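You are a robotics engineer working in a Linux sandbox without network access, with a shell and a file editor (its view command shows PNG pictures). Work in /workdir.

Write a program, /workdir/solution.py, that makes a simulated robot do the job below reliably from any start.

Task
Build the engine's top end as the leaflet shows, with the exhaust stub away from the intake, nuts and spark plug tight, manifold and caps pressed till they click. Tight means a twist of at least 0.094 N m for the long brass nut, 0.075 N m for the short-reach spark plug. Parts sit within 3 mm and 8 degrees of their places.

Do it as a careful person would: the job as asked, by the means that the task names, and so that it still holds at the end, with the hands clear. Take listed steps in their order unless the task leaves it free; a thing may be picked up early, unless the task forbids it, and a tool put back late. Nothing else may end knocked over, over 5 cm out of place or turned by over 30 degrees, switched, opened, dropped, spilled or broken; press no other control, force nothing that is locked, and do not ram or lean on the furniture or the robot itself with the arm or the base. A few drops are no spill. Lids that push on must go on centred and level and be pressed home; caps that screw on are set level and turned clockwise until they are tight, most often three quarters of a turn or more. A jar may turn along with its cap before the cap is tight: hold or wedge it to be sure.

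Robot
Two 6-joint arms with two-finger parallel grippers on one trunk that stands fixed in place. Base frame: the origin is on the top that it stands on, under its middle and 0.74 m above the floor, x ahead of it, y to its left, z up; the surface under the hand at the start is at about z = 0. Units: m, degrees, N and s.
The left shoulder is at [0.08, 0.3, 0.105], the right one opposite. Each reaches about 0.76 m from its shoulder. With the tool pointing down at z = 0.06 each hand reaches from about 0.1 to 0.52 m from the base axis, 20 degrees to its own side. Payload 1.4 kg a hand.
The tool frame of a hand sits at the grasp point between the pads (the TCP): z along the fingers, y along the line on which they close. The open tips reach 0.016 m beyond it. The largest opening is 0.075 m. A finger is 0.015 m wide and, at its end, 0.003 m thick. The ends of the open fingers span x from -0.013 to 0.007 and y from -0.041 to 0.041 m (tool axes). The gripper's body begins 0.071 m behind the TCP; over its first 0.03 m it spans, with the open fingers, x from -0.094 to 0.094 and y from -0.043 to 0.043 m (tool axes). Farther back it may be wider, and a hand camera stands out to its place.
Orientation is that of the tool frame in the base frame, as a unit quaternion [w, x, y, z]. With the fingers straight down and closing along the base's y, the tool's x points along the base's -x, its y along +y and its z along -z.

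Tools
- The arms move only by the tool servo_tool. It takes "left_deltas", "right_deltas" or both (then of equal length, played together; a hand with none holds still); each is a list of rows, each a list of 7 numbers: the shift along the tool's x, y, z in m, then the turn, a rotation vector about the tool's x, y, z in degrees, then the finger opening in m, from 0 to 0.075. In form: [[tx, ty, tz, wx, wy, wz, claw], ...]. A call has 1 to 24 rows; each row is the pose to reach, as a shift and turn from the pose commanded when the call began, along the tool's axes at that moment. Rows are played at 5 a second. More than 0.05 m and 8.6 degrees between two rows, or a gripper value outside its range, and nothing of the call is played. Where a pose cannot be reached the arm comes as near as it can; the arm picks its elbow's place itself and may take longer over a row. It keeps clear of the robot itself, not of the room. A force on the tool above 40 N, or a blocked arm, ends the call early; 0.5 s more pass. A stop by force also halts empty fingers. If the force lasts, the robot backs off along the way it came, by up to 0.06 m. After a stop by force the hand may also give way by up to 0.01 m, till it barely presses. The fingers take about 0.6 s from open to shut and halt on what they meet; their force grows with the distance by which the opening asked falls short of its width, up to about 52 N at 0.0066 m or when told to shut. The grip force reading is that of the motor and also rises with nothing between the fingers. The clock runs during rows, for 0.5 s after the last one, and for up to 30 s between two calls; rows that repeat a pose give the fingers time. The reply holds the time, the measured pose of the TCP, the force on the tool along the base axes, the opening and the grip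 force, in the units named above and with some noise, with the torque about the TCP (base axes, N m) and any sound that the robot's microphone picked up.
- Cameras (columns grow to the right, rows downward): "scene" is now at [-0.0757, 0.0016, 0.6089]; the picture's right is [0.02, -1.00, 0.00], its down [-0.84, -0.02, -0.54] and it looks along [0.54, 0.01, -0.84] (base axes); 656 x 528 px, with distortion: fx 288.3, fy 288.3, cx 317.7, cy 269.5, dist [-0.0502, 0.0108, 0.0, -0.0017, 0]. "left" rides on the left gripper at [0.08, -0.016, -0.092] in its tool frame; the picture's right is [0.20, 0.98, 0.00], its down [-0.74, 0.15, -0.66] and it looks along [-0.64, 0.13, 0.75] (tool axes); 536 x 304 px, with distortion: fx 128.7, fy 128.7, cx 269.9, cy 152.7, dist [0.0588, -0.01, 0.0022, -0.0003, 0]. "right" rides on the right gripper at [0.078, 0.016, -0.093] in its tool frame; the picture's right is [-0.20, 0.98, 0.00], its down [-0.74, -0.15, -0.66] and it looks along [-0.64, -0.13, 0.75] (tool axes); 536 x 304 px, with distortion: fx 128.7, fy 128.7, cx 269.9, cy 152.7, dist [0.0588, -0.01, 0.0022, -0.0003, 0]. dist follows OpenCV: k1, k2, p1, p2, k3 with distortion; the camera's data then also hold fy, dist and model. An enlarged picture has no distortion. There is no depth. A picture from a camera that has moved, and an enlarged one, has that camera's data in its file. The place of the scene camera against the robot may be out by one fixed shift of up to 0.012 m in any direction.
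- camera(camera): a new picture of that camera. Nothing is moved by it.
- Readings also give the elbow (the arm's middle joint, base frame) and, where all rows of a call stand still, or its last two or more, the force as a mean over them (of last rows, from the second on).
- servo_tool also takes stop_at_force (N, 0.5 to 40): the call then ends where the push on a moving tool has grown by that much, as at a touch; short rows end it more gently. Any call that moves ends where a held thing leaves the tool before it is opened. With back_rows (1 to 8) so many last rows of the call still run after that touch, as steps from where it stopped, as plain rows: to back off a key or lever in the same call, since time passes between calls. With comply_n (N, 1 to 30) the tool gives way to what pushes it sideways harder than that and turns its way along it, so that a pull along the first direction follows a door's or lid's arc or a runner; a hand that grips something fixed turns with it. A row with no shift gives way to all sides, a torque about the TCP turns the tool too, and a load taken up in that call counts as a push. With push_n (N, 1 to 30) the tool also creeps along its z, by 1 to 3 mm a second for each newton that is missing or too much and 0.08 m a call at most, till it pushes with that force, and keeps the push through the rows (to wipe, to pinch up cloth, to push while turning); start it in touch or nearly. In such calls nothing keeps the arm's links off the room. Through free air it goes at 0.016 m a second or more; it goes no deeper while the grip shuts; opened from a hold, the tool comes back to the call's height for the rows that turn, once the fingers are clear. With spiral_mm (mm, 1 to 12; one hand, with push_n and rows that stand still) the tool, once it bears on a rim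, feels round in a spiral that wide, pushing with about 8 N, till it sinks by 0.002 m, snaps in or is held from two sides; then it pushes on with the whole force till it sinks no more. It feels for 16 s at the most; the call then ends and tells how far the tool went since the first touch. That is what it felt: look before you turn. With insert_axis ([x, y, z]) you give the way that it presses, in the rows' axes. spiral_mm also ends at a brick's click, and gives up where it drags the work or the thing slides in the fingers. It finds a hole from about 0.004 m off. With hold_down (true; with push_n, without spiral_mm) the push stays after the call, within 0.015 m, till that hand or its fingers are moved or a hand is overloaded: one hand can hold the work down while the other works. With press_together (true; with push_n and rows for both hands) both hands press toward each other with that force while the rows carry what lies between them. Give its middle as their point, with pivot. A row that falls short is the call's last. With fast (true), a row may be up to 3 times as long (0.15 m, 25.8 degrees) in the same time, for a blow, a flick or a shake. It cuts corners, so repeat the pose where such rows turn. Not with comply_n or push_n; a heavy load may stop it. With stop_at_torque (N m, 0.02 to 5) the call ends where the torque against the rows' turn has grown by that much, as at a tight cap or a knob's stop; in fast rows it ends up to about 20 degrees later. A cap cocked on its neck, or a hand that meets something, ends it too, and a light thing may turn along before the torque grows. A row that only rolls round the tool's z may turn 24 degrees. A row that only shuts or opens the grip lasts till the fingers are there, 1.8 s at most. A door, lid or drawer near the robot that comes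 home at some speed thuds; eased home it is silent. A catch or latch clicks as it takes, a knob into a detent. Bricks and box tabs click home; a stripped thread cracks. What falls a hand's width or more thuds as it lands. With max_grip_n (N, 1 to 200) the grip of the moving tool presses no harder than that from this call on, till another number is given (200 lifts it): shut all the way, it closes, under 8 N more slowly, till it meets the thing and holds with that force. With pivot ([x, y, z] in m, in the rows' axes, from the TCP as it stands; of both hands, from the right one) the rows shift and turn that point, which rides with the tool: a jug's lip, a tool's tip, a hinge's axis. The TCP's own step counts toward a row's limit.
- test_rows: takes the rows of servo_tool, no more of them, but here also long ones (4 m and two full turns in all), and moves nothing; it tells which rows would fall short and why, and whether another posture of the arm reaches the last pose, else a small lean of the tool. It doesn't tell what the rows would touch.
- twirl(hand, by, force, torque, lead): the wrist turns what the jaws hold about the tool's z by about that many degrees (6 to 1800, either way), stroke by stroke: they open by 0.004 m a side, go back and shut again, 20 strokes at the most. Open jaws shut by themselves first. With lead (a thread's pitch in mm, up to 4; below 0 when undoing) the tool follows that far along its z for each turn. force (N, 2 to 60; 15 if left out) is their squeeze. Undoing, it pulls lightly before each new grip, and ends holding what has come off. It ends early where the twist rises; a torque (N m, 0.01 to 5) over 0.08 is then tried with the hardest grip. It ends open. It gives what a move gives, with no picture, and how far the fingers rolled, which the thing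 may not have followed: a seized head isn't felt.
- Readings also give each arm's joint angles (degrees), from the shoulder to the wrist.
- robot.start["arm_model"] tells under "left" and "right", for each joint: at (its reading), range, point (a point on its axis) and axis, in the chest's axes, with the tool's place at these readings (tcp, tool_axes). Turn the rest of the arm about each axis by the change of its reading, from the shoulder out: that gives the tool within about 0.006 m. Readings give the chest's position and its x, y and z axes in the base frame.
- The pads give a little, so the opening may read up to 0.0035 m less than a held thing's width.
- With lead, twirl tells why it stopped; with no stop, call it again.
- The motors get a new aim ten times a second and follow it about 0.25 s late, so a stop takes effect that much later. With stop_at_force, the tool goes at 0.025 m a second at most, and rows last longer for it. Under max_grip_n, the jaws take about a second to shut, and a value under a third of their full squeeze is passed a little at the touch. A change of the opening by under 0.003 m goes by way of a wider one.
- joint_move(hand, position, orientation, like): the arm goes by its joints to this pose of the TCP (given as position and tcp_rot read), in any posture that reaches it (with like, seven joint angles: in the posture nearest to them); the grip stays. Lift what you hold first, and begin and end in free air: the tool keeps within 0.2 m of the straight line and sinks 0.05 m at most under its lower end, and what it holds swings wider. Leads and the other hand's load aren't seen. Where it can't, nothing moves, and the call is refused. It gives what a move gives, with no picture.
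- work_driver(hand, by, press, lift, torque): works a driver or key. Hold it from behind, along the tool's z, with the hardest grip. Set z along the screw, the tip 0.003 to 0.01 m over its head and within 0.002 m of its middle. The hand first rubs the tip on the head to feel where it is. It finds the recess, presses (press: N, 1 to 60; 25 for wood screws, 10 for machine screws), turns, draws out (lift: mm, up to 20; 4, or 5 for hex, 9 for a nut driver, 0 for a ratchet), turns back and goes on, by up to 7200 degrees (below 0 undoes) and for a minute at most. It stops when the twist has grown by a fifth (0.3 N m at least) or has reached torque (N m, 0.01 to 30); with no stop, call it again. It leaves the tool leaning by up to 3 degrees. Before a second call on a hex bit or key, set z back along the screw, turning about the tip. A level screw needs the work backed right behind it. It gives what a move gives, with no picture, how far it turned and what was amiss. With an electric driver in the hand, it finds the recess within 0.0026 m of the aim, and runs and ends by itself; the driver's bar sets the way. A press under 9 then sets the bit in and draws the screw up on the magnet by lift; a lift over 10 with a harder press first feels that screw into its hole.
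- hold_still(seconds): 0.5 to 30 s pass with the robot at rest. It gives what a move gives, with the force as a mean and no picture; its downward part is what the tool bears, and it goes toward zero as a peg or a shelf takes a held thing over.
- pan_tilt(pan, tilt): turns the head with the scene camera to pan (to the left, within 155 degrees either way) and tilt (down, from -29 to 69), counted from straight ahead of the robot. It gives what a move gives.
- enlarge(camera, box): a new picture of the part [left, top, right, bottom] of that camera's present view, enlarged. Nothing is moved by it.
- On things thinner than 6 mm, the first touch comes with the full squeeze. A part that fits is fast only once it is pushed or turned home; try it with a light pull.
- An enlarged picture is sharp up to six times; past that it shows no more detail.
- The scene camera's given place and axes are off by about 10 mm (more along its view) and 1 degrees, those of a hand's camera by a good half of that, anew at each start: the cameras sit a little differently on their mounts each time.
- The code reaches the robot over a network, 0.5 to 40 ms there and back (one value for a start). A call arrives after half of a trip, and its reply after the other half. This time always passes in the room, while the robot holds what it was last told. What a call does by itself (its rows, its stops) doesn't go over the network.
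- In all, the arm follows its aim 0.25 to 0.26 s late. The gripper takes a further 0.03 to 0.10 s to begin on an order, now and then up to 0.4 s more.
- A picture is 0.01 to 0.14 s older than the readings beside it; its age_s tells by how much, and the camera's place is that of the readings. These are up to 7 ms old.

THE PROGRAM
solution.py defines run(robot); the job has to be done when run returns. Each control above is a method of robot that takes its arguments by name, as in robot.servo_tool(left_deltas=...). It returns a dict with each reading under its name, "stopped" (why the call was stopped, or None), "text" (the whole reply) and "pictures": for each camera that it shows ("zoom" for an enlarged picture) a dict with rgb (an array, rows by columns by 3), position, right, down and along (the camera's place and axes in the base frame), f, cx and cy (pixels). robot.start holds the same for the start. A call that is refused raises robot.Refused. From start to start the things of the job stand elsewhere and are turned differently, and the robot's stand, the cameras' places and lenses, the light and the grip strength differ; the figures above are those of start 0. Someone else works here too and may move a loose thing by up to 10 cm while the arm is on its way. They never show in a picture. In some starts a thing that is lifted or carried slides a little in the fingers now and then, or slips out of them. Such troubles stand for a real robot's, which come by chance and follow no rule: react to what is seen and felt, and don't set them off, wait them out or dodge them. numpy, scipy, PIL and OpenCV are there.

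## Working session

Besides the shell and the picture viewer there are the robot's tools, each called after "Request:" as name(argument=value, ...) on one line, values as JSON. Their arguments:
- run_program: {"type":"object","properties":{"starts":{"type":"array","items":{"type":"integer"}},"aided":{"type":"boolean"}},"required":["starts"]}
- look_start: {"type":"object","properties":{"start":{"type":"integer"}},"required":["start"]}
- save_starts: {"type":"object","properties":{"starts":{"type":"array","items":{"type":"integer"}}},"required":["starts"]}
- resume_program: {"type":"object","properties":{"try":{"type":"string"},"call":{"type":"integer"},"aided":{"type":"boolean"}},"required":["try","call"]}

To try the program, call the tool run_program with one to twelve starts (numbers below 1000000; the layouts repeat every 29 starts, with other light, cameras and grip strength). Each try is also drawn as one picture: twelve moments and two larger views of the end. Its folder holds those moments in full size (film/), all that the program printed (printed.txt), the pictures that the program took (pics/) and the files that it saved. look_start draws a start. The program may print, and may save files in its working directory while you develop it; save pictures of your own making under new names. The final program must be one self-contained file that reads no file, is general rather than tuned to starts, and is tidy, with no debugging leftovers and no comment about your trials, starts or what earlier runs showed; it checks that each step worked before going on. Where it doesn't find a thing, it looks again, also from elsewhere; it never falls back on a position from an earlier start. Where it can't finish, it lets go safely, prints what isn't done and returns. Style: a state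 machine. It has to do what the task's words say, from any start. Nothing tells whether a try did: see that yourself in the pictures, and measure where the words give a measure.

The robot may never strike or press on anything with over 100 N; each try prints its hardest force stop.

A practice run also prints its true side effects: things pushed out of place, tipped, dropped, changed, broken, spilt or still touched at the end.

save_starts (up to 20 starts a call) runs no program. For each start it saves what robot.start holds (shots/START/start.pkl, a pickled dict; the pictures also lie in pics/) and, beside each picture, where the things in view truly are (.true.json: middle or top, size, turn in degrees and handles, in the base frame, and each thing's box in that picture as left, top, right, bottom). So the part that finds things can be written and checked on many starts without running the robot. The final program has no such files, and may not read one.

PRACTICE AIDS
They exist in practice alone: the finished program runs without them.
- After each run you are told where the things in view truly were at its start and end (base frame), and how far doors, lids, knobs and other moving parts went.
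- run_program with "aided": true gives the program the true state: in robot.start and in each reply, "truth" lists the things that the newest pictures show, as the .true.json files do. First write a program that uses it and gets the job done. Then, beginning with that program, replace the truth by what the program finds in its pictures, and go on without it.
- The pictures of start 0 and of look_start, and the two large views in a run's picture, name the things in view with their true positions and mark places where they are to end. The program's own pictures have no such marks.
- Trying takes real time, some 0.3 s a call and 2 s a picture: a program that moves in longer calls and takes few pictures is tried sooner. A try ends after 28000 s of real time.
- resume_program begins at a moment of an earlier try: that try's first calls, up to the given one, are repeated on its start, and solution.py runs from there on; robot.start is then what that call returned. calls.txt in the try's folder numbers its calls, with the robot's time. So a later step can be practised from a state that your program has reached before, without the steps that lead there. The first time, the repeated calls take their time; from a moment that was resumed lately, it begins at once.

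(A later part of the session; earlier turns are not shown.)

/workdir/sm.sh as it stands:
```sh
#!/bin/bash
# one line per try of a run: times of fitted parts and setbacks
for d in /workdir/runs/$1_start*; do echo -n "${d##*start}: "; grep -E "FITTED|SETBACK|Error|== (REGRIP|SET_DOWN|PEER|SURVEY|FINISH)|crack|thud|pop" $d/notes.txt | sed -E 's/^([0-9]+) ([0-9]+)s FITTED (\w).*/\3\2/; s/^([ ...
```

```bash
cd /workdir && cp -r src src_036 && ./sm.sh 036; for d in runs/036_*; do echo == $d; grep -n "SETBACK" $d/notes.txt | head -20; tail -2 $d/printed.txt; done
```

```text
101: d119 d188 b219 c257 h295 h323 w374 w414 w450 w487 n608 n736 n881 n1018 s1125 s1165 r1209 m1241 r1272 <743 FINISH> wall 2481 cpu 188
102: d110 d154 b201 [157 part isn't where it was seen ] <157 SURVEY> <180 SET_DOWN> c292 h326 h365 w425 w465 w525 w603 n731 n855 n1001 n1125 [658 stopped in row 7 (right hand): the] <663 REGRIP> [671 stopped in row 7 (right hand): the] <676 REGRIP> [683 stopped in row 7 (right hand): the] <688 REGRIP> s1255 s1300 r1329 m1367 r1397 <835 FINISH> wall 2750 cpu 247
106: d144 d190 b230 c263 h294 h320 w374 w428 w533 w597 n723 n844 n975 n1102 s1208 [619 part isn't where it was seen ] <620 SURVEY> <656 SET_DOWN> s1330 r1359 m1396 r1432 <798 FINISH> wall 2727 cpu 308
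107: d117 d169 b214 [158 part isn't where it was seen ] <159 SURVEY> [175 arm didn't get where it was sent ] [181 part isn't where it was seen ] <182 SURVEY> <205 SET_DOWN> c335 h360 h390 w449 w504 w585 w660 n784 n923 n1064 <610 REGRIP> n1218 s1334 s1379 r1420 m1448 r1492 <832 FINISH> wall 2805 cpu 291
109: d112 d160 b192 c228 h264 h299 w353 w405 w496 w549 n679 n805 n958 n1093 <566 SET_DOWN> s1250 s1297 r1347 m1403 r1430 <764 FINISH> wall 2746 cpu 267
93: d112 d181 b237 c283 h318 h352 w389 w447 w482 w540 n668 n792 n917 n1045 s1144 s1182 r1222 m1254 r1286 <776 FINISH> wall 2602 cpu 196
94: d113 d162 b204 <161 SET_DOWN> c259 [208 stopped in row 9 (left hand): the ] <209 SURVEY> h328 h371 w432 w472 [373 fingers missed the part ] [378 part isn't where it was seen ] <378 SURVEY> w606 w666 n802 n950 n1075 n1220 s1324 s1366 r1392 m1421 r1455 <846 FINISH> wall 2835 cpu 276
99: d172 <120 SET_DOWN> d293 b336 c383 h419 h451 w499 w540 w580 w617 n762 n890 n1021 [569 part isn't where it was seen ] <570 SURVEY> n1207 [690 stopped in row 7 (right hand): the] <695 REGRIP> s1336 s1368 r1402 m1444 r1481 <845 FINISH> wall 2875 cpu 250
== runs/036_start101
== runs/036_start102
177:157 215s SETBACK the part isn't where it was seen 
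731:658 1212s SETBACK stopped in row 7 (right hand): the held thing left the tool; the commanded pose is now the measured one 
746:671 1225s SETBACK stopped in row 7 (right hand): the held thing left the tool; the commanded pose is now the measured one 
761:683 1237s SETBACK stopped in row 7 (right hand): the held thing left the tool; the commanded pose is now the measured one 
== runs/036_start106
709:619 1222s SETBACK the part isn't where it was seen 
== runs/036_start107
180:158 225s SETBACK the part isn't where it was seen 
200:175 246s SETBACK the arm didn't get where it was sent 
209:181 263s SETBACK the part isn't where it was seen 
== runs/036_start109
== runs/036_start93
== runs/036_start94
238:208 272s SETBACK stopped in row 9 (left hand): the held thing left the tool; the commanded pose is now the measured one 
435:373 532s SETBACK the fingers missed the part 
444:378 549s SETBACK the part isn't where it was seen 
== runs/036_start99
620:569 1030s SETBACK the part isn't where it was seen 
744:690 1305s SETBACK stopped in row 7 (right hand): the held thing left the tool; the commanded pose is now the measured one 
```

```bash
cd /workdir && ./n.sh 036_102 630 720 "zzz" | cut -c1-220; cat src/k_builder.py
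```

```text
630 1135s closed 20.00 [0.53 -0.05 0.53 -0.06 -0.19 -0.13]
632 1138s == OFFER spark plug
632 1138s placing 1.51 45.00 0 (66, 60)
634 1141s anchor 0.69 525 [-0.22 0.21 0.29 0.11 0.01 0.00] surprise 1.30
635 1141s anchor 0.69 111 [-0.01 0.00 -0.01 -0.00 0.00 -0.00] surprise 0.80
637 1141s anchor 0.77 352 [0.11 0.11 -0.21 -0.05 0.01 -0.02] surprise 1.61
637 1141s inspect 0.49 [0.49 0.28 0.48] [1.29 0.47 0.06 -21.5 -0.40 -55.4]
637 1141s placing 1.68 105.00 0 (66, 54)
637 1141s == ALIGN spark plug
639 1143s settled 2 [0.36 0.01 -1.37] trim [0.65 0.25 0.73]
639 1143s == ENTER spark plug
640 1144s peck [-0.54 0.26 7.26 -0.19 0.42 0.06] sunk 3.94
642 1148s pull 4.46 [0.58 -0.73 5.45 -0.80 -0.06 -54.2] 20.00
643 1148s == SCREW spark plug
644 1151s swung 5.20 [2.96 -2.17 -3.69] [2.13 -0.83 -1.12]
645 1156s swung 4.78 [-0.76 0.37 -0.37] [1.75 -0.65 -1.30]
646 1160s swung 4.37 [0.34 0.77 -1.19] [1.92 -0.27 -1.89]
647 1165s swung 3.95 [-0.48 -0.40 -0.04] [1.68 -0.47 -1.91]
648 1170s swung 3.53 [-0.40 -0.19 0.41] [1.48 -0.57 -1.71]
649 1174s swung 3.12 [-0.09 0.47 -0.16] [1.43 -0.33 -1.79]
650 1179s swung 2.70 [-0.38 0.19 -0.17] [1.24 -0.24 -1.87]
651 1184s swung 2.28 [-0.30 0.18 0.84] [1.09 -0.15 -1.45]
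652 1189s swung 1.87 [-0.18 0.75 -0.60] [1.00 0.23 -1.75]
653 1194s swung 1.45 [1.44 -1.63 -0.27] [1.72 -0.58 -1.89]
654 1199s swung 1.03 [-0.81 -0.20 -0.38] [1.32 -0.68 -2.08]
655 1204s swung 0.62 [-0.68 1.23 -0.38] [0.98 -0.07 -2.27]
656 1209s swung 0.20 [0.15 -0.38 0.10] [1.05 -0.26 -2.22]
657 1211s !! {'stopped': 'stopped in row 7 (right hand): the held thing left the tool; the commanded pose is now the measured one'}
658 1212s SETBACK stopped in row 7 (right hand): the held thing left the tool; the commanded pose is now the measured one 
658 1212s == RECOVER spark plug
658 1212s == RELEASE spark plug
658 1212s released [9.40 11.8 0.68 2.17 -1.73 4.08]
660 1214s == CHECK spark plug
661 1214s anchor 0.70 103 [-0.02 0.00 -0.01 -0.00 -0.00 -0.00] surprise 0.69
663 1214s anchor 0.78 344 [0.13 0.11 0.06 0.04 -0.04 -0.07] surprise 0.77
663 1214s check spark plug 0.53 [0.62 0.27 0.54] [1.01 -0.29 0.25 0.50 -2.03 -4.61] home 0.53
663 1214s == REGRIP spark plug
663 1214s regrip 1.51 20.00 0 (66, 60)
665 1217s settled 2 [-1.27 -0.17 0.93] trim [-0.83 -0.87 -1.34]
667 1219s settled 2 [-1.06 0.81 -2.36] trim [-1.26 1.43 -1.10]
668 1220s == SCREW spark plug
669 1222s swung 3.87 [1.05 -1.75 -0.52] [-0.74 0.56 -1.36]
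670 1224s !! {'stopped': 'stopped in row 7 (right hand): the held thing left the tool; the commanded pose is now the measured one'}
671 1225s SETBACK stopped in row 7 (right hand): the held thing left the tool; the commanded pose is now the measured one 
671 1225s == RECOVER spark plug
671 1225s == RELEASE spark plug
671 1225s released [10.7 11.0 5.83 2.39 -1.97 2.41]
673 1227s == CHECK spark plug
674 1227s anchor 0.71 103 [-0.02 0.00 -0.01 -0.00 -0.00 -0.00] surprise 0.65
676 1227s anchor 0.79 342 [0.05 0.10 0.11 0.06 -0.04 -0.02] surprise 0.57
676 1227s check spark plug 0.51 [0.59 0.26 0.52] [0.62 -0.41 0.25 0.07 -1.35 -4.64] home 0.50
676 1227s == REGRIP spark plug
676 1227s regrip 1.51 20.00 0 (66, 60)
677 1230s settled 1 [-0.15 -0.56 1.88] trim [-0.74 0.56 -1.36]
679 1232s settled 2 [0.63 -0.48 1.86] trim [-0.18 0.32 0.69]
680 1233s == SCREW spark plug
681 1234s swung 0.42 [0.81 -0.61 -2.98] [0.23 0.02 -0.80]
682 1237s !! {'stopped': 'stopped in row 7 (right hand): the held thing left the tool; the commanded pose is now the measured one'}
683 1237s SETBACK stopped in row 7 (right hand): the held thing left the tool; the commanded pose is now the measured one 
683 1237s == RECOVER spark plug
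683 1237s == RELEASE spark plug
683 1237s released [11.0 11.7 4.40 2.54 -2.05 0.92]
685 1240s == CHECK spark plug
686 1240s anchor 0.71 103 [-0.02 0.00 -0.01 -0.00 -0.00 -0.00] surprise 0.65
688 1240s anchor 0.78 345 [0.10 0.13 -0.02 0.02 -0.03 0.01] surprise 0.52
688 1240s check spark plug 0.52 [0.59 0.27 0.54] [0.77 -0.41 0.07 0.24 -1.18 -4.33] home 0.52
688 1240s == REGRIP spark plug
688 1240s regrip 1.51 20.00 0 (66, 60)
689 1242s settled 1 [-0.37 -0.26 0.16] trim [0.23 0.02 -0.80]
691 1244s settled 2 [0.66 -0.46 2.40] trim [0.86 -0.94 2.61]
692 1245s == SCREW spark plug
693 1246s swung -0.87 [-0.05 -0.19 -3.81] [0.83 -1.04 0.70]
693 1246s == TIGHTEN spark plug
695 1250s tighten 20.80 lag 1.18 Mz 0.23 [-0.98 -0.35 2.71]
696 1251s tighten 22.10 lag 1.68 Mz 0.20 [-0.14 0.96 2.88]
696 1251s == RELEASE spark plug
696 1251s released [-0.14 0.96 2.88 0.52 -0.16 40.7]
698 1255s == CHECK spark plug
699 1255s anchor 0.71 103 [-0.02 0.00 -0.01 -0.00 -0.00 -0.00] surprise 0.66
701 1255s anchor 0.79 341 [0.07 0.19 0.19 0.10 -0.06 -0.04] surprise 1.04
701 1255s check spark plug 0.51 [0.61 0.26 0.53] [0.61 -0.41 0.26 0.03 -1.28 -4.71] home 0.51
701 1255s FITTED spark plug
701 1255s == CHOOSE suppressor cap
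701 1255s plan 3.21 right -40 spare 14 shallow 0 slide 0 lift -25.0 bite 7.5 tips 22.0 False [-60.8 -48.0 29.5] None
701 1255s == APPROACH suppressor cap
703 1260s anchor 0.67 572 [-0.33 0.44 -0.01 0.16 0.04 0.12] surprise 2.39
703 1260s refind suppressor cap 0.84 [-1.61 -0.56 0.55] z 8.55 tilt 0.14 unrest 0.59
703 1260s plan 2.71 right -40 spare 14 shallow 0 slide 0 lift -25.5 bite 7.5 tips 23.1 False [-62.4 -48.5 30.1] None
703 1260s == TAKE suppressor cap
706 1263s settled 3 [-0.02 -0.26 0.69] trim [2.29 0.07 -0.91]
708 1265s settled 2 [-0.87 0.17 0.22] trim [1.64 -0.62 -1.53]
709 1266s closed 18.70 [0.87 -0.29 -0.38 -0.13 0.06 -0.07]
711 1268s == OFFER suppressor cap
711 1268s placing 1.30 15.00 3 (0, 0)
713 1271s anchor 0.73 421 [0.06 -0.16 0.15 -0.00 -0.06 0.01] surprise 0.69
716 1271s inspect 0.77 [0.63 0.22 0.79] [-0.36 0.33 0.89 -0.36 0.14 0.30]
716 1271s placing 1.31 15.00 3 (0, 0)
716 1271s == ALIGN suppressor cap
718 1273s settled 2 [0.30 -0.28 0.24] trim [-1.25 1.32 0.81]
718 1273s == ENTER suppressor cap
719 1274s peck [-1.19 1.67 31.4 -0.25 0.53 0.16] sunk 6.89
719 1274s == SLIDE suppressor cap
720 1275s lower 0 [-1.28 1.99 28.9 1.10 -1.04 -0.03]


# ---------------------------------------------------------------- the state machine

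class State(enum.Enum):
    WAKE = "wake"
    SURVEY = "survey"
    SEARCH = "search"
    PEER = "peer"
    CHOOSE = "choose"
    APPROACH = "approach"
    DRAG = "drag"
    TAKE = "take"
    SET_DOWN = "set_down"
    OFFER = "offer"
    ALIGN = "align"
    ENTER = "enter"
    SLIDE = "slide"
    SCREW = "screw"
    TIGHTEN = "tighten"
    PRESS = "press"
    RELEASE = "release"
    CHECK = "check"
    REGRIP = "regrip"
    RECOVER = "recover"
    FINISH = "finish"
    DONE = "done"


class Builder:
    """Each state is the method of that name. It does one thing and returns the state to go on with."""

    PATIENCE = 14

    def __init__(self, robot):
        self.world = World()
        self.rig = Rig(robot, self.world)
        self.todo = list(STEPS)
        self.arm = self.part = self.grasp = self.stage = self.fitter = None
        self.calibrated = self.guided = self.fast = False
        self.failed, self.setbacks, self.offers, self.drags = [], [], 0, 0

    @property
    def step(self):
        return self.todo[0]

    def work(self, state):
        while state is not State.DONE:
            snapshot(self, state)  #D
            try:
                state = getattr(self, state.value)()
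            except (Setback, ValueError, ArithmeticError) as setback:
                note("SETBACK", setback, "" if isinstance(setback, Setback) else traceback.format_exc())  #D
                self.setbacks.append(str(setback))
                state = State.RECOVER
            if len(self.setbacks) >= self.PATIENCE and state is not State.DONE:
                state = State.FINISH

    # -- finding

    def wake(self):
        rig = self.rig
        for arm in rig.arms:
            arm.play(arm.rows([READY], 45))
            find_mount(arm)
            arm.play(arm.rows([PARKED], 45))
        rig.call("pan_tilt", pan=0, tilt=64)
        rig.lenses["scene"] = View(rig.call("camera", camera="scene")["pictures"]["scene"])
        find_bench(rig)
        find_leaflet(rig)
        return State.SURVEY

    def survey(self):
        world, rig = self.world, self.rig
        rig.park()
        views = scene_tiles(rig)
        for view in views:
            anchor(world, view, rig.head_pose)
        for view in views:
            view.T = rig.head_pose()
        for kind in KINDS:
            discover(world, views, kind, open_ground(world))
        world.unseen = table_spots(world)
        for view in views:
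            world.unseen = world.unseen[~in_sight(view, world.unseen, world.bodies())]
        if not self.calibrated:
            for arm in rig.arms:
                find_arm(arm)
            self.calibrated = True
        return State.SEARCH

    def search(self):
        """Looks with a hand's camera at parts that showed faintly and, while one is missing, where no picture has."""
        world, doubts = self.world, self.world.doubts
        blind = world.unseen[:0] if world.complete else world.unseen
        if not doubts and not len(blind):
            return State.CHOOSE
        tops = [(*part.middle[:2], part.skin[:, 2].max() + 1) for part in doubts]
        views, seen = look_out(self.rig, np.array([*tops, *blind]))
        world.unseen = np.delete(world.unseen, np.flatnonzero(seen[len(doubts):]), 0)
        note("looked", len(views), len(world.unseen))  #D
        for part in itertools.compress(doubts, seen):
            part.score = CLEAR
            if views:
                confirm(world, max(views, key=lambda view: view.inside(part.middle)), part)
        for kind in KINDS:
            discover(world, views, kind, open_ground(world))
        return State.SEARCH

    def peer(self):
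        """Looks from close by at a part that seems to be beyond gripping."""
        world, part = self.world, self.part
        world.parts.remove(part)
        if part.eye[2] < 400:
            world.mirages.append(part)
        discover(world, look_out(self.rig, part.middle[None])[0], part.kind, open_ground(world))
        return State.SEARCH

    # -- fetching

    def plan(self, parts, arms):
        """Chooses the part that is easiest to fit, and the way. Gives the cost."""
        plans = [(Planner(self.world, arms, self.step, part, self.failed).plan(part.T), part) for part in parts]
        (cost, grasp, stage), self.part = min(plans, key=lambda each: (each[0].cost, -each[1].eye[2]))
        if grasp:
            self.arm, self.grasp, self.stage = grasp.arm, grasp, stage
            note("plan", cost, self.arm.hand, grasp.lean, grasp.why, grasp.grounded, self.part.middle, stage and tilt_of(stage.T))  #D
        return cost

    def choose(self):
        if not self.todo:
            return State.FINISH
        parts = self.world.loose(self.step.kind)
        if not parts:
            self.setbacks += ["the part is nowhere to be seen"] * (self.PATIENCE // 2)
            self.world.unseen, self.world.mirages = table_spots(self.world), []
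            return State.SEARCH
        cramped = [part for part in self.world.parts if self.step.kind is CYLINDER and shut_in(self.world, self.rig.arms, part)]
        if cramped and self.plan(cramped, self.rig.arms) < 55:
            return State.APPROACH
        cost = self.plan(parts, self.rig.arms)
        if cost > 55 and self.part.eye[2] < 400 and self.drags < 3 and dragging(self.world, self.rig.arms, self.part):
            return State.DRAG
        if cost == math.inf:
            self.setbacks.append("there is no way to grip the part")
            return State.PEER
        return State.APPROACH

    def approach(self):
        arm, part = self.arm, self.part
        self.failed += [(arm, self.grasp.tool)] * 2
        arm.other.make_way(part.middle)
        arm.travel(arm.told(self.grasp.over(HOVER)), claw=self.grasp.opening)
        self.sight()
        del self.failed[-2:]
        if self.drags < 3 and hemmed_in(self.world, part) and dragging(self.world, [arm], part):
            return State.DRAG
        return State.TAKE if self.plan([part], [arm]) < math.inf else State.CHOOSE

    def sight(self):
        """Finds the part with the hand's camera, at once or from a little higher, or else forgets it."""
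        arm, part = self.arm, self.part
        for higher in (raised(arm, arm.aim, 12), None):
            view = arm.look(part.middle, min(380.0, 1.2 * zoom_for(part.kind)))
            anchor(self.world, view, arm.camera_pose)
            confirm(self.world, view, part)
            if not part.suspect:
                return
            if higher is not None:
                arm.play(arm.rows([higher], 5) + [higher] * 4)
        self.forget()

    def forget(self):
        self.world.parts.remove(self.part)
        self.world.mirages.append(self.part)
        raise Setback("the part isn't where it was seen")

    def drag(self):
        """Draws or pushes a part away from what it lies against, so that the fingers get round it."""
        part = self.part
        self.drags += 1
        arm, tool, step = dragging(self.world, self.rig.arms, part)
        self.arm, middle, above = arm, part.middle, part.skin[:, 2].max() - apply(tool, TOE)[:, 2].min() + HOVER
        arm.other.make_way(middle)
        arm.travel(arm.told(shift(z=above) @ tool), claw=0)
        self.sight()
        tool = shift(*(part.middle - middle)[:2]) @ tool
        arm.settle(shift(z=above - 8) @ tool, 1.0, 3.0, 3)
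        arm.move(shift(z=-2) @ tool, 5)
        arm.play([arm.bearing(shift(*share * step) @ tool, 3) for share in np.linspace(0, 1.25, round(norm(step) / 2.4))])
        note("dragged", gap(tool, arm.tool), step)  #D
        part.T, part.eye = shift(*gap(tool, arm.tool)[:2]) @ part.T, self.rig.head_pose()[:3, 3]
        arm.move(shift(*step[:2], above) @ tool, 10)
        return State.CHOOSE

    def take(self):
        arm, grasp, part = self.arm, self.grasp, self.part
        if not grasp.at_hand:
            self.failed.append((arm, arm.tool))
            self.offers += 1
            if self.offers % 4:
                return State.APPROACH
            arm.travel(arm.told(grasp.over(HOVER)))
        self.failed.append((arm, grasp.tool))
        arm.claw, self.offers = grasp.opening, 0
        arm.settle(grasp.over(4), 1.0, 3.0, 3)
        if grasp.grounded:
            arm.move(shift(z=-1.5) @ grasp.tool, 8)
            arm.play([arm.bearing(grasp.tool, 5 if part.kind.height < 4 else 2)])
        else:
            arm.settle(grasp.tool, 1.2, 1.5, 2, 10)
        if gap(grasp.tool, arm.tool)[2] > 4 and grasp.snug:
            arm.play([arm.told(shift(*aside) @ grasp.tool) for aside in (*coil(2.5, 14), (0, 0))])
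        if gap(grasp.tool, arm.tool)[2] > 4:
            raise Setback("a finger landed on something")
        try:
            arm.jaws(0, max_grip_n=part.kind.squeeze)
        finally:
            note("closed", arm.opening, gap(grasp.tool, arm.tool))  #D
            if self.reared:
                self.lay_flat(grasp.tool)
        if not self.gripping:
            if self.setbacks[-2:] == ["the fingers missed the part"] * 2:
                self.forget()
            raise Setback("the fingers missed the part")
        self.world.parts.remove(part)
        nominal = inv(grasp_pose(grasp.hold, grasp.azimuth, grasp.lean))
        arm.held, arm.grip = part, nudged(nominal, gap(nominal, inv(arm.tool) @ grasp.T) * (1, 0, 1, 0, 1, 0))
        if arm.move(shift(z=16) @ grasp.tool, 8)[2] > 12.5:
            arm.move(grasp.tool)
            self.let_go(grasp.opening)
            self.setbacks += ["the part is stuck fast"] * (self.PATIENCE // 3)
            raise Setback("what the fingers hold doesn't come up")
        arm.move(grasp.over(HOVER), 12)
        return State.SET_DOWN if self.stage else State.OFFER

    @property
    def reared(self):
        """Whether the fingers hold a washer on edge, by its faces."""
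        return self.part.kind is WASHER and 1 < self.arm.opening < 5

    def lay_flat(self, tool):
        """Tips over a washer that stands between the fingers."""
        arm, steps = self.arm, ((0, 0), (0, 4), (0, 9), (0, 9), (4, 10), (8, 12), (10, 18))
        arm.claw = 8
        arm.play([arm.told(shift(*aside * tool[:2, 1], up) @ tool) for aside, up in steps])

    @property
    def gripping(self):
        kind = self.part.kind
        return any(hold.width - 4.5 < self.arm.opening < hold.width * (1.18 if kind.period == 60 else 1.02) + 0.5
                   for hold in ([self.grasp.hold] if self.step.thread else kind.holds))

    def set_down(self):
        """Puts the part on the table, to be taken again in a better way."""
        arm, part = self.arm, self.part
        stage = self.stage or Planner(self.world, [arm], self.step, part, []).rest(self.grasp)
        held, kind = stage.T if self.reared else stage.tool @ arm.grip, part.kind
        tool = shift(*(stage.T - held)[:2, 3], kind.underside(stage.T) - kind.underside(held)) @ stage.tool
        arm.other.make_way(stage.T[:3, 3])
        arm.travel(arm.told(stage.over(HOVER)))
        anchor(self.world, arm.look(stage.T[:3, 3], 220), arm.camera_pose)
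        arm.settle(shift(z=gap(stage.tool, stage.over(HOVER))[2]) @ tool, 1.0, 3.0, 3)
        arm.move(shift(z=-2) @ tool, 5)
        part.T, part.eye = arm.tool @ inv(stage.tool) @ held, arm.camera_pose()[:3, 3]
        if self.reared:
            self.lay_flat(tool)
        self.let_go(stage.opening)
        arm.move(stage.over(HOVER), 10)
        return State.CHOOSE

    def let_go(self, opening):
        arm = self.arm
        arm.held = self.stage = None
        self.part.score = 1.0
        self.world.parts.append(self.part)
        arm.play([arm.q] * 4, [arm.opening - 1, arm.opening + 3.5, opening, opening], max_grip_n=200)
        if arm.opening > opening + 1.5:
            arm.jaws(arm.opening + 6)

    # -- fitting

    def place(self):
        placing = Placing(self.arm, self.step, self.arm.grip, max(self.grasp.width, self.arm.opening), self.world.solids())
        note("placing", placing.cost, yaw_of(placing.seat), placing.release, placing.swing)  #D
        self.fitter = Fitter(self.arm, self.step, placing)
        return placing.cost < math.inf

    def offer(self):
        arm = self.arm
        self.offers += 1
        if self.offers > 6 or not self.place():
            self.setbacks.append("the part can't be fitted as it is held")
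            return State.SET_DOWN
        if norm(gap(arm.tool, self.fitter.hover)) > 12:
            arm.travel(arm.told(self.fitter.hover))
            anchor(self.world, arm.look(self.step.seat[:3, 3] * (1, 1, 0.7), 220), arm.camera_pose)
        if not self.gripping:
            raise Setback("the part has slipped")
        arm.grip = inspect(arm)
        return State.ALIGN if self.place() and norm(gap(arm.tool, self.fitter.hover)) < 20 else State.OFFER

    def align(self):
        self.arm.settle(self.fitter.tool(self.step.entry + 3), 0.7, 1.5, 3)
        self.rig.heard.clear()
        self.fast = False
        return State.ENTER

    def onward(self, state):
        """That state if the part is on its guide; else the part is lifted to be offered again."""
        if self.guided:
            return state
        self.arm.move(self.fitter.hover, 10)
        return State.OFFER

    def enter(self):
        fitter, thread = self.fitter, self.step.thread
        self.guided = fitter.enter(min(3.2 + 0.6 * self.offers, 5.5))
        self.guided = self.guided and (not thread or fitter.engage())
        return self.onward(State.SCREW if thread else State.SLIDE)

    def slide(self):
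        release = self.fitter.placing.release
        height = self.fitter.lower(release - (0.5 if release else 4), 1.1 * release + 1.5)
        caught = self.step.kind is BASE_GASKET and tilt_of(self.arm.tool @ inspect(self.arm)) > 8
        self.guided = self.fast = height < max(self.step.safe, 1.1 * release + 2) and not caught
        return self.onward(State.RELEASE)

    def screw(self):
        if not self.fitter.firm:
            return State.RELEASE
        self.fitter.run_down(min(self.fitter.offset[2] + 1.5, self.step.thread.depth))
        return State.TIGHTEN

    def tighten(self):
        self.fast = any(self.fitter.tighten() for _ in range(6))
        return State.RELEASE

    def press(self):
        fitter = self.fitter
        self.fast = False
        self.fast = fitter.press(gap(fitter.seat, self.part.T)[2])
        self.arm.claw = fitter.placing.opening
        self.arm.move(fitter.hover, 10)
        return State.CHECK

    def release(self):
        arm, fitter = self.arm, self.fitter
        self.part.T = arm.tool @ arm.grip
        note("released", fitter.offset)  #D
        self.let_go(fitter.placing.opening)
        arm.move(fitter.hover, 15)
        return State.CHECK

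    def check(self):
        world, arm, part, step, seat = self.world, self.arm, self.part, self.step, self.fitter.seat
        part.T = seat
        spot, reach = part.middle + (0, 0, step.entry / 2), part.kind.radius + step.entry / 2
        least = TRACE if part.kind is DOWEL else 0.45
        views = self.rig.onlookers(arm, spot, reach) + [arm.look(part.middle, zoom_for(part.kind))]
        anchor(world, views[-1], arm.camera_pose)
        score, height = height_on_guide(world, views, part, seat, step.entry)
        if score < least:
            arm.watch()
            views = self.rig.onlookers(arm, spot, reach) + [arm.look(spot, 38000 / reach)]
            score, height = height_on_guide(world, views, part, seat, step.entry)
        if score < least and part.kind.radius > 15 and part.kind.height > 4:
            score, height = height_if_cocked(world, views, part, seat, step.entry)
        if score < least:
            world.parts.remove(part)
            self.guided = False
            raise Setback("the part isn't on the engine")
        part.T = shift(z=height) @ seat
        by_sight = not (step.thread or step.clicks) and (part.kind.height < 4 or len(self.setbacks) > 5)
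        if height > step.slide[1] + 2.5 or not (self.fast or by_sight):
            self.setbacks.append("the part isn't home")
            return State.REGRIP
        if step.clicks and not self.fitter.clicked:
            return State.PRESS
        note("FITTED", part.kind.name)  #D
        part.T, part.fitted, self.guided = seat, True, False
        self.todo.pop(0)
        self.failed, self.setbacks, self.offers, self.drags = [], [], 0, 0
        return State.CHOOSE

    def regrip(self):
        """Takes hold of a part that is on its guide but not home."""
        arm, part, height = self.arm, self.part, gap(self.step.seat, self.part.T)[2]
        placing, arm.grip = second_grip(arm, self.step, height, self.world.solids(but=part))
        if placing.cost == math.inf:
            raise Setback("there is no room to take hold of the part again")
        self.fitter = fitter = Fitter(arm, self.step, placing)
        note("regrip", placing.cost, 180 - tilt_of(arm.grip), placing.release, placing.swing)  #D
        if norm(gap(arm.tool, fitter.hover)) > 12:
            arm.travel(arm.told(fitter.hover), claw=placing.opening)
            anchor(self.world, arm.look(part.middle, 220), arm.camera_pose)
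        arm.claw = placing.opening
        arm.settle(fitter.hover, 1.0, 3.0, 2)
        arm.settle(fitter.tool(max(height, placing.release)), 1.5, 2.0, 2, 10)
        arm.jaws(0, max_grip_n=part.kind.squeeze)
        if not self.gripping:
            raise Setback("the fingers missed the part")
        self.world.parts.remove(part)
        arm.held = part
        if self.step.clicks:
            self.guided = False
            return self.onward(State.OFFER)
        return State.ENTER if height > self.step.entry - 3.5 else State.SCREW if self.step.thread else State.SLIDE

    # -- when something has gone wrong

    def recover(self):
        arm = self.arm
        if self.world.leaflet is None:
            return State.WAKE
        if arm and arm.held and self.guided:
            return State.RELEASE
        if arm and arm.held and "left the tool" in self.setbacks[-1]:
            arm.jaws(0)
        if arm and arm.held and arm.opening < 1:
            arm.held = None
        if arm and room(arm, arm.q, self.world.solids(), arm.opening, arm.carried) < 8:
            if not arm.held:
                arm.claw = max(arm.opening + 6, self.grasp.opening if self.grasp else 0)
            higher = raised(arm, arm.q, 30)
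            arm.play(arm.rows([arm.q, arm.q if higher is None else higher], 10))
        if arm and arm.other.watching and "reach" in self.setbacks[-1]:
            arm.other.park()
        if arm and arm.held:
            return State.SET_DOWN if self.stage or not self.gripping or self.offers > 2 else State.OFFER
        if self.guided:
            return State.CHECK
        return State.CHOOSE if self.world.complete and self.calibrated else State.SURVEY

    def finish(self):
        """Lets go, clears the hands and tells what isn't done."""
        endings = [self.recover] if self.setbacks else []
        endings += [lambda: self.arm and self.arm.held and (self.release if self.guided else self.set_down)()]
        for ending in endings + [arm.park for arm in self.rig.arms if self.world.leaflet is not None]:
            try:
                ending()
            except Setback as setback:
                print("While stopping:", setback)
        if self.todo:
            print(f"Not done ({self.setbacks[-1]}):", ", ".join(step.kind.name for step in self.todo))
        return State.DONE


def run(robot):
    Builder(robot).work(State.WAKE)
```

```bash
cd /workdir && cat src/j_handling.py; grep -n "left the tool" runs/03[3-6]*/notes.txt | cut -c1-120 | grep SETBACK
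```

```text
# ---------------------------------------------------------------- handling a part

def zoom_for(kind):
    return min(520.0, 12000 / kind.radius)


def coil(radius, count):
    """Level steps along a spiral that widens to a radius."""
    return [radius * ((k + 1) / count) ** 0.7 * turn(2, 54 * k)[:2, 0] for k in range(count)]


def in_fingers(views, arm, swings, stray):
    """How well the pictures, the last from the hand's own camera, show the held part between the pads, and its pose.
    It may have swung about the pads by one of the angles and slid by up to stray."""
    def best(guesses, reach):
        found = [match(views, kind, guess, spread, others, reach, slack=slack) for guess in guesses]
        return max(((score * between_pads(kind, inv(tool) @ T), T) for score, T in found), key=lambda each: each[0])

    kind, tool, others = arm.held.kind, arm.tool, arm.world.bodies()
    slack = (0.5, 0.5, 5), (1, 1, 3), (0.05, 0.05, 0.9)
    T, spread = tool @ arm.grip, spread_in(tool, (2, 0.25, 2, 0.4, 4, 0.4))
    guesses = [tool @ shift(z=11) @ turn(1, swing) @ shift(z=-11) @ arm.grip for swing in swings]
    guesses = [T, follow(views[-1], kind, guesses, spread, others, stray, views[-1].T[:3, 2])[1]]
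    guesses += [shift(*depth * unit(apply(T, kind.middle) - views[-1].eye)) @ guesses[1] for depth in (-9, -4, 4, 9)]
    spins = range(0, kind.period, 15) if kind.facets < kind.period <= 180 else [0]
    spread = spread + spread_in(T, (0, 0, 0, 0, 0, 8 if len(spins) > 1 else 0))
    T = best(guesses, 7)[1]
    return best([T @ turn(2, spin) for spin in spins], 5)


def between_pads(kind, grip):
    """Whether the fingers can hold a part that has this pose in the tool's frame."""
    return abs(apply(grip, kind.middle)[1]) < 2 + 0.06 * kind.radius and bite(apply(grip, kind.skin)) > -2


def inspect(arm):
    """Measures how the held part sits in the fingers. Gives its pose in the tool's frame."""
    world, kind = arm.world, arm.held.kind
    middle = apply(arm.tool @ arm.grip, kind.middle)
    views = arm.rig.onlookers(arm, middle - (0, 0, 15), kind.radius + 20)
    views.append(arm.look(middle - (0, 0, 8), zoom_for(kind)))
    anchor(world, views[-1], arm.camera_pose)
    score, T = in_fingers(views, arm, (0, -8, 8, -18, 18), 8)
    if score < 0.45:
        wider = [in_fingers(views, arm, range(first, first + 30, 6), 16) for first in range(-72, 72, 30)]
        score, T = max([(score, T)] + [each for each in wider if each[0] > max(score + 0.1, 0.42)], key=lambda each: each[0])
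    note("inspect", score, [match([view], kind, T, [0.1] * 6, world.bodies())[0] for view in views], gap(arm.grip, inv(arm.tool) @ T))  #D
    mark_part(views, kind, T)  #D
    if score < TRACE:
        raise Setback("the part doesn't show in the fingers")
    return inv(arm.tool) @ facing_right(views, kind, T, world.bodies(), 10)


def height_on_guide(world, views, part, seat, entry):
    """How well the pictures show the part over its seat, and how high."""
    kind, others, heights = part.kind, world.bodies(but=part), np.arange(0, entry + 3, 1.5)
    rough = np.zeros(len(heights))
    for (k, height), view in itertools.product(enumerate(heights), views):
        T, small = shift(z=height) @ seat, view.halved(1 if kind.radius > 30 else 0)
        points, along = outline(kind.shape, T, view.eye, others + view.near, 120)
        if len(points):
            rough[k] += len(points) * peak(small.slide(*small.trace(inv(view.T) @ T, points, along), 2))[0]
    spread = (1, 1, 2, 3, 3, 2) if kind.height < 4 else (0.5, 0.5, 2, 1, 1, 10 if kind.period == 60 else 2)
    found = []
    for height, spin in itertools.product({0, *heights[np.argsort(rough)[-3:]]}, (0, 20, 40) if kind.period == 60 else [0]):
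        score, T = match(views, kind, shift(z=height) @ seat @ turn(2, spin), spread, others, 6)
        score *= max(likeness(view, kind, T, others + view.near) for view in views)
        found.append((score - 0.04 * max(0.0, norm(gap(seat, T)[:2]) - 1.2), T))
    score, T = max(found, key=lambda each: each[0])
    note("check", kind.name, score, [match([view], kind, T, [0.1] * 6, others)[0] for view in views], gap(seat, T), "home", found[0][0])  #D
    mark_part(views, kind, T)  #D
    return score, T[2, 3] - seat[2, 3]


def height_if_cocked(world, views, part, seat, entry):
    """How well the pictures show the part sitting askew over its seat, and how high."""
    kind, others, found = part.kind, world.bodies(but=part), [(0.0, 0.0)]
    for height, axis in itertools.product(np.arange(4, min(entry, 24), 6), circle(12, 0, 6)):
        guess = shift(z=height) @ seat @ pose(rot(axis))
        score, T = match(views, kind, guess, (2, 2, 3, 6, 6, 3), others, 8)
        if norm(gap(seat, T)[:2]) < 6:
            found.append((score, (apply(T, kind.corners) - apply(seat, kind.corners))[:, 2].max()))
    note("cocked", max(found))  #D
    return max(found)


class Fitter:
    """Moves a held part along and about the upright line through its seat."""

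    def __init__(self, arm, step, placing):
        self.arm, self.step, self.placing, self.seat = arm, step, placing, placing.seat
        self.aside = np.zeros(2)

    def tool(self, height, aside=(0, 0), yaw=0.0):
        return shift(*(self.aside + aside), height) @ self.seat @ turn(2, yaw) @ inv(self.arm.grip)

    @property
    def hover(self):
        return self.tool(self.step.entry + Placing.ABOVE)

    @property
    def offset(self):
        """Where the part is against its seat."""
        return gap(self.seat, self.arm.tool @ self.arm.grip)

    def feel(self, radius, force):
        """Feels round in a widening spiral with a push that comes and goes, so that the part doesn't stick. A part
        that fits only one way round is twisted to and fro."""
        arm, kind, height = self.arm, self.step.kind, self.offset[2]
        twist = math.degrees(0.4 * radius / kind.radius) if kind.period >= 180 else 0
        poses = [self.tool(height, aside, twist * math.sin(0.63 * k)) for k, aside in enumerate(coil(radius, 22))]
        pushes = [-0.5, force] * 11 + [force / 2] * 2
        arm.play([arm.bearing(T, push) for T, push in zip(poses + [self.tool(height - 1)] * 2, pushes)])

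    def enter(self, radius):
        """Lowers the part onto its guide, and feels for it that far round where it lands beside it."""
        arm, entry, thread = self.arm, self.step.entry, self.step.thread
        inside = entry - (0.55 * (entry - thread.depth) if thread else 3.5)
        arm.move(self.tool(entry - 5), 3)
        note("peck", self.offset, "sunk", entry - self.offset[2])  #D
        if self.offset[2] > inside:
            self.feel(radius, 4)
            note("stir", self.offset, "sunk", entry - self.offset[2])  #D
        if self.offset[2] > inside:
            return False
        if self.step.kind in (DOWEL, WASHER):
            self.aside = 0.6 * self.offset[:2]
            return norm(self.offset[:2]) < 6 and self.captive()
        guided = not self.astray
        self.aside = self.offset[:2] * (1.0 if thread else 0.0)
        return guided

    def captive(self):
        """Whether a stud holds the part back when it is tugged to both sides."""
        across, height, ends = unit(self.arm.tool[:2, 1]), self.offset[2], []
        for way in (9, -9):
            self.arm.play([self.arm.told(self.tool(height - 1, way * across))] * 2)
            ends.append(self.offset[:2] @ across)
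        self.arm.move(self.tool(height, 1.5 * across))
        note("tug", ends[0] - ends[1], self.offset)  #D
        return ends[0] - ends[1] < (7.5 if self.step.kind is DOWEL else 10)

    @property
    def astray(self):
        return norm(self.offset[:2] - self.aside) > (4 if self.step.kind.radius < 30 else 6)

    def lower(self, goal, enough):
        """Slides the part toward a height till it is low enough, and shakes it where it sticks. Gives its height."""
        arm, stuck = self.arm, 0
        while self.offset[2] > enough and stuck < 5:
            before = self.offset[2]
            if stuck:
                self.feel(2.2 + stuck / 2, 3.5 + stuck / 2)
            else:
                arm.move(self.tool(max(goal, before - 14)), 7)
            note("lower", stuck, self.offset)  #D
            if self.astray:
                return math.inf
            stuck = 0 if self.offset[2] < before - (1.5 if stuck else 3) else stuck + (2 if before < self.step.slide[2] else 1)
        return self.offset[2]

    # -- parts that click

    @property
    def clicked(self):
        sounds = [sound for sound in self.arm.rig.heard if sound in ("snap", "click", "pop")]
        return bool(sounds) and sounds[-1] != "pop"

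    def press(self, height):
        """Presses ever harder with the fingertips on the part, which stands free at a height, till it clicks."""
        arm, tool = self.arm, self.tool(0)
        tip = apply(tool, (np.clip(-100 * tool[2, 0], -5.5, 5.5), 0, TIP - 1))
        tool = shift(*apply(self.seat, (0, 0, height + self.step.kind.height)) - tip) @ tool
        arm.jaws(self.step.tips)
        arm.settle(shift(z=5) @ tool, 0.8, 2.0, 3)
        arm.move(shift(z=-2) @ tool, 4)
        for force in (6, 10, 14, 18, 22):
            if not self.clicked:
                arm.play(arm.rows([arm.bearing(tool, force)], 6, 3))
                note("press", force, gap(tool, arm.tool))  #D
        arm.play(arm.rows([arm.told(tool), arm.told(shift(z=8) @ tool)], 6, 3))
        return self.clicked

    # -- parts that screw

    @property
    def firm(self):
        """Whether the part sits well enough in the fingers to be screwed down."""
        hold, grip = self.step.kind.holds[0], self.arm.grip
        return bite(apply(grip, np.linspace((0, 0, hold.bottom), (0, 0, hold.top)))) > 2.8 and tilt_of(grip) > 127

    @property
    def stroke(self):
        """The yaws from and to which the hand turns, where possible a whole number of flats apart."""
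        back, forth = self.placing.swing
        slack = (back + forth) % 60 if back + forth > 120 else 0
        return back - slack / 2, slack / 2 - forth

    def arc(self, height, start, end, step, push=0.0):
        yaws = np.linspace(start, end, 1 + math.ceil(abs(end - start) / step + 1e-3))[1:]
        return [self.arm.bearing(self.tool(height, yaw=yaw), push) for yaw in yaws]

    def engage(self):
        """Turns the part onto its thread, and tries with a light pull whether it has taken."""
        arm, end = self.arm, self.stroke[1]
        arm.play(self.arc(self.offset[2], 0, end, 7.5, 3), max_grip_n=25)
        height = self.offset[2]
        arm.play([arm.told(self.tool(height + lift, yaw=end)) for lift in (3, 6, 6)])
        note("pull", height, self.offset, arm.opening)  #D
        taken = self.offset[2] < min(height + 3.5, self.step.thread.depth + 4.5)
        arm.play([arm.told(self.tool(self.offset[2] if taken else self.step.entry + 6, yaw=end))])
        return taken

    def swing_back(self, height, yaw, turning=(), **options):
        """After the rows that turn, opens the fingers and takes them back to the start of a stroke."""
        arm, start = self.arm, self.stroke[0]
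        path = [*turning, turning[-1] if turning else arm.aim, *self.arc(height, yaw, start, 21)]
        arm.play(path, [0] * len(turning) + [self.placing.opening] * (len(path) - len(turning)), fast=True, **options)
        left = gap(arm.tool, self.tool(height, yaw=start))[:3]
        arm.trim = np.clip(arm.trim + 0.5 * left, -8, 8)
        note("swung", height, left, arm.trim)  #D

    def run_down(self, height):
        """Spins the part down from a height, with a grip so light that it slips round it on the seat."""
        (start, end), pitch = self.stroke, self.step.thread.pitch
        self.swing_back(height, self.offset[5])
        while height > -0.1 * pitch:
            height -= pitch * (start - end) / 360
            turning = self.arc(height, start, end, 18)
            self.swing_back(height, end, [self.arm.aim, *turning, turning[-1]], max_grip_n=9)

    def tighten(self):
        """One stroke with the squeeze under which the part's corners force the fingers apart at twice the twist
        that is asked for. Gives whether they did."""
        arm, (start, end), flats = self.arm, self.stroke, self.step.kind.holds[0].width
        arm.jaws(0, max_grip_n=2.1 * self.step.thread.tight / (0.65 * flats / 1000))
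        narrowest = arm.opening
        for yaw in np.arange(start, end + 11, -12):
            arm.play(self.arc(0, yaw, yaw - 12, 7))
            note("tighten", arm.opening, "lag", self.offset[5] - yaw + 12, "Mz", arm.rig.readings[arm.hand + "_ft_torque"][2], self.offset[:3])  #D
            narrowest = min(narrowest, arm.opening)
            if arm.opening > narrowest + 0.06 * flats and narrowest > flats - 3:
                return True
        self.swing_back(0, end)
        return False
runs/033_start32/notes.txt:1200:1087 1826s SETBACK stopped in row 7 (left hand): the held thing left the tool; the comma
runs/033_start32/notes.txt:1215:1098 1839s SETBACK stopped in row 7 (left hand): the held thing left the tool; the comma
runs/034_start78/notes.txt:239:216 316s SETBACK stopped in row 8 (left hand): the held thing left the tool; the commande
runs/034_start78/notes.txt:318:283 415s SETBACK stopped in row 6 (left hand): the held thing left the tool; the commande
runs/035_start33/notes.txt:445:386 794s SETBACK stopped in row 3 (left hand): the held thing left the tool; the commande
runs/035_start34/notes.txt:247:217 280s SETBACK stopped in row 3 (left hand): the held thing left the tool; the commande
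runs/036_start102/notes.txt:731:658 1212s SETBACK stopped in row 7 (right hand): the held thing left the tool; the comma
runs/036_start102/notes.txt:746:671 1225s SETBACK stopped in row 7 (right hand): the held thing left the tool; the comma
runs/036_start102/notes.txt:761:683 1237s SETBACK stopped in row 7 (right hand): the held thing left the tool; the comma
runs/036_start94/notes.txt:238:208 272s SETBACK stopped in row 9 (left hand): the held thing left the tool; the commande
runs/036_start99/notes.txt:744:690 1305s SETBACK stopped in row 7 (right hand): the held thing left the tool; the comman
```

```bash
cd /workdir && ls runs/036_start102; sed -n 655,660p runs/036_start102/calls.txt | cut -c1-900; grep -n "^65[5-8] " runs/036_start102/log.txt | cut -c1-300 | head -20
```

```text
calls.txt
film
film.png
log.txt
notes.txt
pics
printed.txt
solution.py
655 1203.6 s servo_tool
656 1208.7 s servo_tool
657 1211.3 s servo_tool
658 1212.0 s joint_move
659 1213.5 s servo_tool
660 1214.4 s servo_tool
477:655 1204s servo_tool right 16 {'fast': True, 'max_grip_n': 9} [310.3 -34.4 197.2] F [-6.70 -3.20 -5.20] M [0.05 -0.11 -0.05] w 31.20 0.00 wall 2386 cpu 225
478:656 1209s servo_tool right 16 {'fast': True, 'max_grip_n': 9} [309.4 -32.7 196.3] F [-6.10 -3.60 -6.30] M [0.00 -0.11 -0.06] w 30.90 0.10 wall 2396 cpu 225
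479:657 1211s servo_tool right 16 {'fast': True, 'max_grip_n': 9} [315.6 -22.2 199.8] F [4.10 4.70 4.20] M [0.02 0.00 0.01] w 12.50 0.10 wall 2403 cpu 225
480:658 1212s joint_move right 0 {'hand': 'right', 'position': [0.31559999999999994, -0.022200000000000105, 0.1998], 'orientation': [0.21710466968361475, -0.4011934218551146, 0.8854268786577968, 0.08904292904016253]} [316.8 -22.6 199.7] F [-2.90 -2.70 0.20] M [0.21 -0.14 0.00] w 8.60 25.20 wall 2405
```

View /workdir/runs/036_start109/film.png

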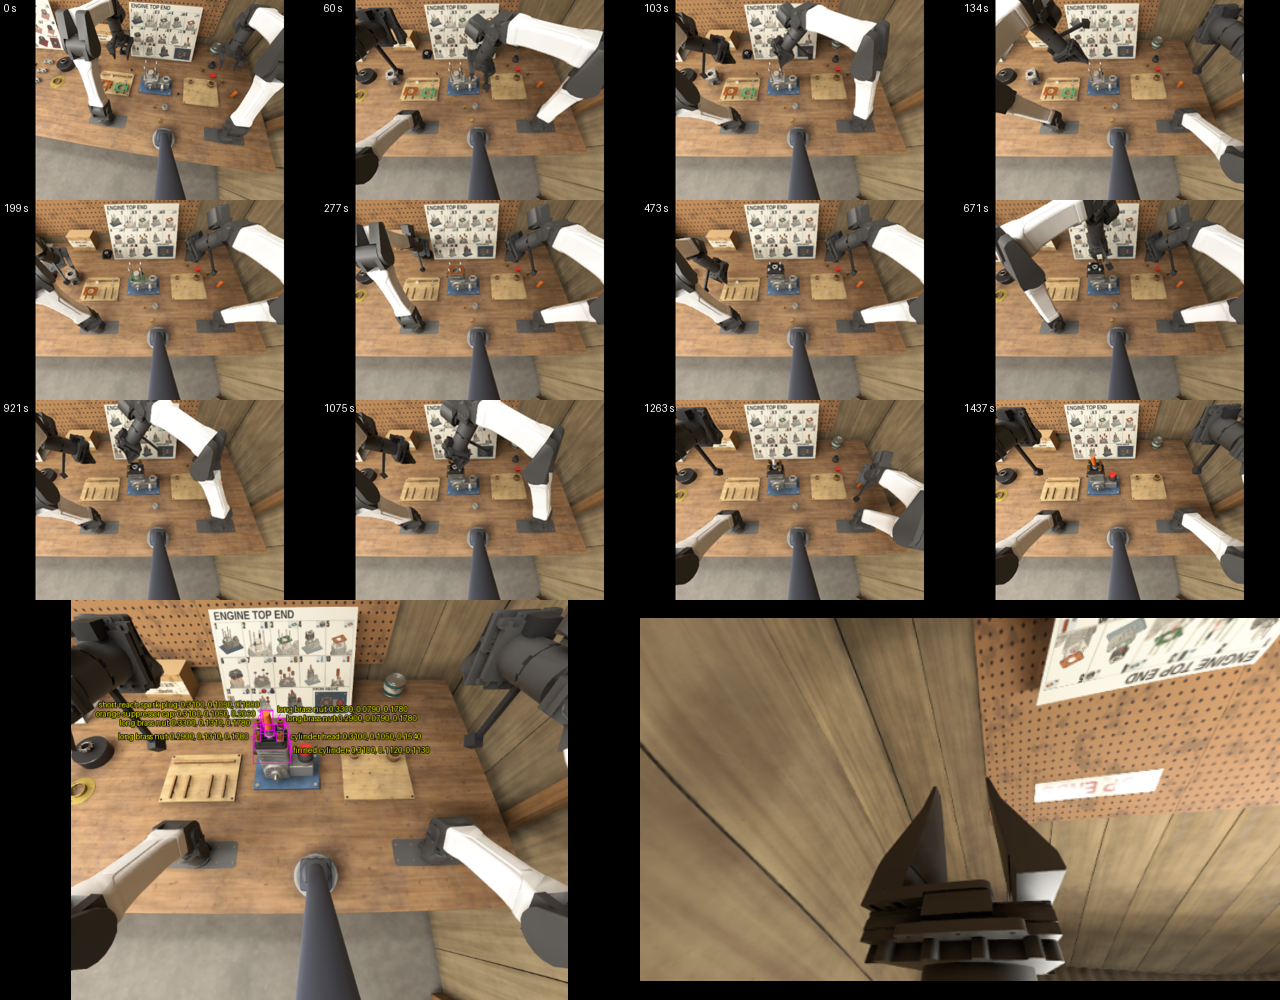

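```bash
cd /workdir && cat build.py; cat src/a_geometry.py | head -60; wc -l src/*.py; grep -n "spark plug" runs/035_start38/notes.txt | head -40 | cut -c1-200
```

```text
"""python3 build.py [cfg.py]  -> dev solution.py ;  python3 build.py final -> clean solution.py"""
import glob, sys
body = ''.join(open(f).read() for f in sorted(glob.glob('/workdir/src/*.py')))
if sys.argv[1:2] == ['final']:
    text = ''.join(l for l in body.splitlines(True) if not l.rstrip().endswith('#D'))
else:
    text = open('/workdir/dev/header.py').read() + body + ''.join('\n' + open(f).read() for f in sys.argv[1:])
compile(text, 'solution.py', 'exec')
open('/workdir/solution.py', 'w').write(text)
print(len(text.splitlines()), 'lines')
"""Builds the top end of the engine. Lengths are in millimetres, angles in degrees."""
import collections
import copy
import enum
import itertools
import math
import re

import cv2
import numpy as np

cv2.setNumThreads(1)


# ---------------------------------------------------------------- poses

def rot(vector):
    """The rotation matrix of a rotation vector."""
    return cv2.Rodrigues(np.radians(np.asarray(vector, float)))[0]


def rotvec(R):
    return np.degrees(cv2.Rodrigues(np.ascontiguousarray(R[:3, :3]))[0][:, 0])


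def pose(R=None, p=(0, 0, 0)):
    T = np.eye(4)
    T[:3, 3] = p
    if R is not None:
        T[:3, :3] = R[:3, :3]
    return T


def shift(x=0.0, y=0.0, z=0.0):
    return pose(None, (x, y, z))


def turn(axis, angle):
    """A turn about the x, y or z axis (0, 1, 2)."""
    i, j = (axis + 1) % 3, (axis + 2) % 3
    T = np.eye(4)
    T[i, i] = T[j, j] = math.cos(math.radians(angle))
    T[j, i] = math.sin(math.radians(angle))
    T[i, j] = -T[j, i]
    return T


def inv(T):
    return pose(T[:3, :3].T, -T[:3, :3].T @ T[:3, 3])


def apply(T, points):
    return np.asarray(points) @ T[:3, :3].T + T[:3, 3]


def unit(v):
    return v / (np.linalg.norm(v, axis=-1, keepdims=True) + 1e-12)


def norm(v):
   216 src/a_geometry.py
   249 src/b_shapes.py
   196 src/c_vision.py
   181 src/d_kinematics.py
   155 src/e_world.py
   248 src/f_seeing.py
   266 src/g_robot.py
   401 src/h_planning.py
   153 src/i_surveying.py
   247 src/j_handling.py
   450 src/k_builder.py
  2762 total
30:32 15s found spark plug 0.46 [-253.3 -266.4 36.3] 45.31 0.01
77:65 112s refind spark plug 0.43 [-0.49 3.35 12.4] z 14.35 tilt 3.93 unrest 10.00
740:656 1333s == CHOOSE spark plug
742:656 1333s == APPROACH spark plug
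743:659 1348s refind spark plug 0.35 [5.42 -5.01 0.39] z 14.73 tilt 4.02 unrest 10.00
744:661 1351s refind spark plug 0.38 [4.69 -5.68 0.82] z 15.21 tilt 3.16 unrest 10.00
746:661 1351s == TAKE spark plug
751:667 1363s == RECOVER spark plug
752:668 1365s == CHOOSE spark plug
754:668 1365s == APPROACH spark plug
755:671 1376s refind spark plug 0.44 [0.08 -0.00 -1.02] z 14.28 tilt 1.91 unrest 10.00
757:671 1376s == TAKE spark plug
762:678 1389s == RECOVER spark plug
763:679 1390s == CHOOSE spark plug
765:679 1390s == APPROACH spark plug
767:681 1402s refind spark plug 0.24 [1.84 0.43 -0.52] z 13.64 tilt 3.72 unrest 10.00
768:683 1404s refind spark plug 0.36 [0.63 0.04 0.34] z 14.53 tilt 3.16 unrest 10.00
770:683 1404s == RECOVER spark plug
771:683 1404s == SURVEY spark plug
784:696 1409s == SEARCH spark plug
787:700 1422s == SEARCH spark plug
791:705 1437s == SEARCH spark plug
794:707 1449s == SEARCH spark plug
799:712 1459s == SEARCH spark plug
801:714 1470s == SEARCH spark plug
803:717 1479s == SEARCH spark plug
807:721 1490s == SEARCH spark plug
811:725 1503s == SEARCH spark plug
816:730 1514s == SEARCH spark plug
818:733 1527s == SEARCH spark plug
821:736 1536s == SEARCH spark plug
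823:736 1536s == SEARCH spark plug
824:736 1536s == CHOOSE spark plug
825:736 1536s == FINISH spark plug
```

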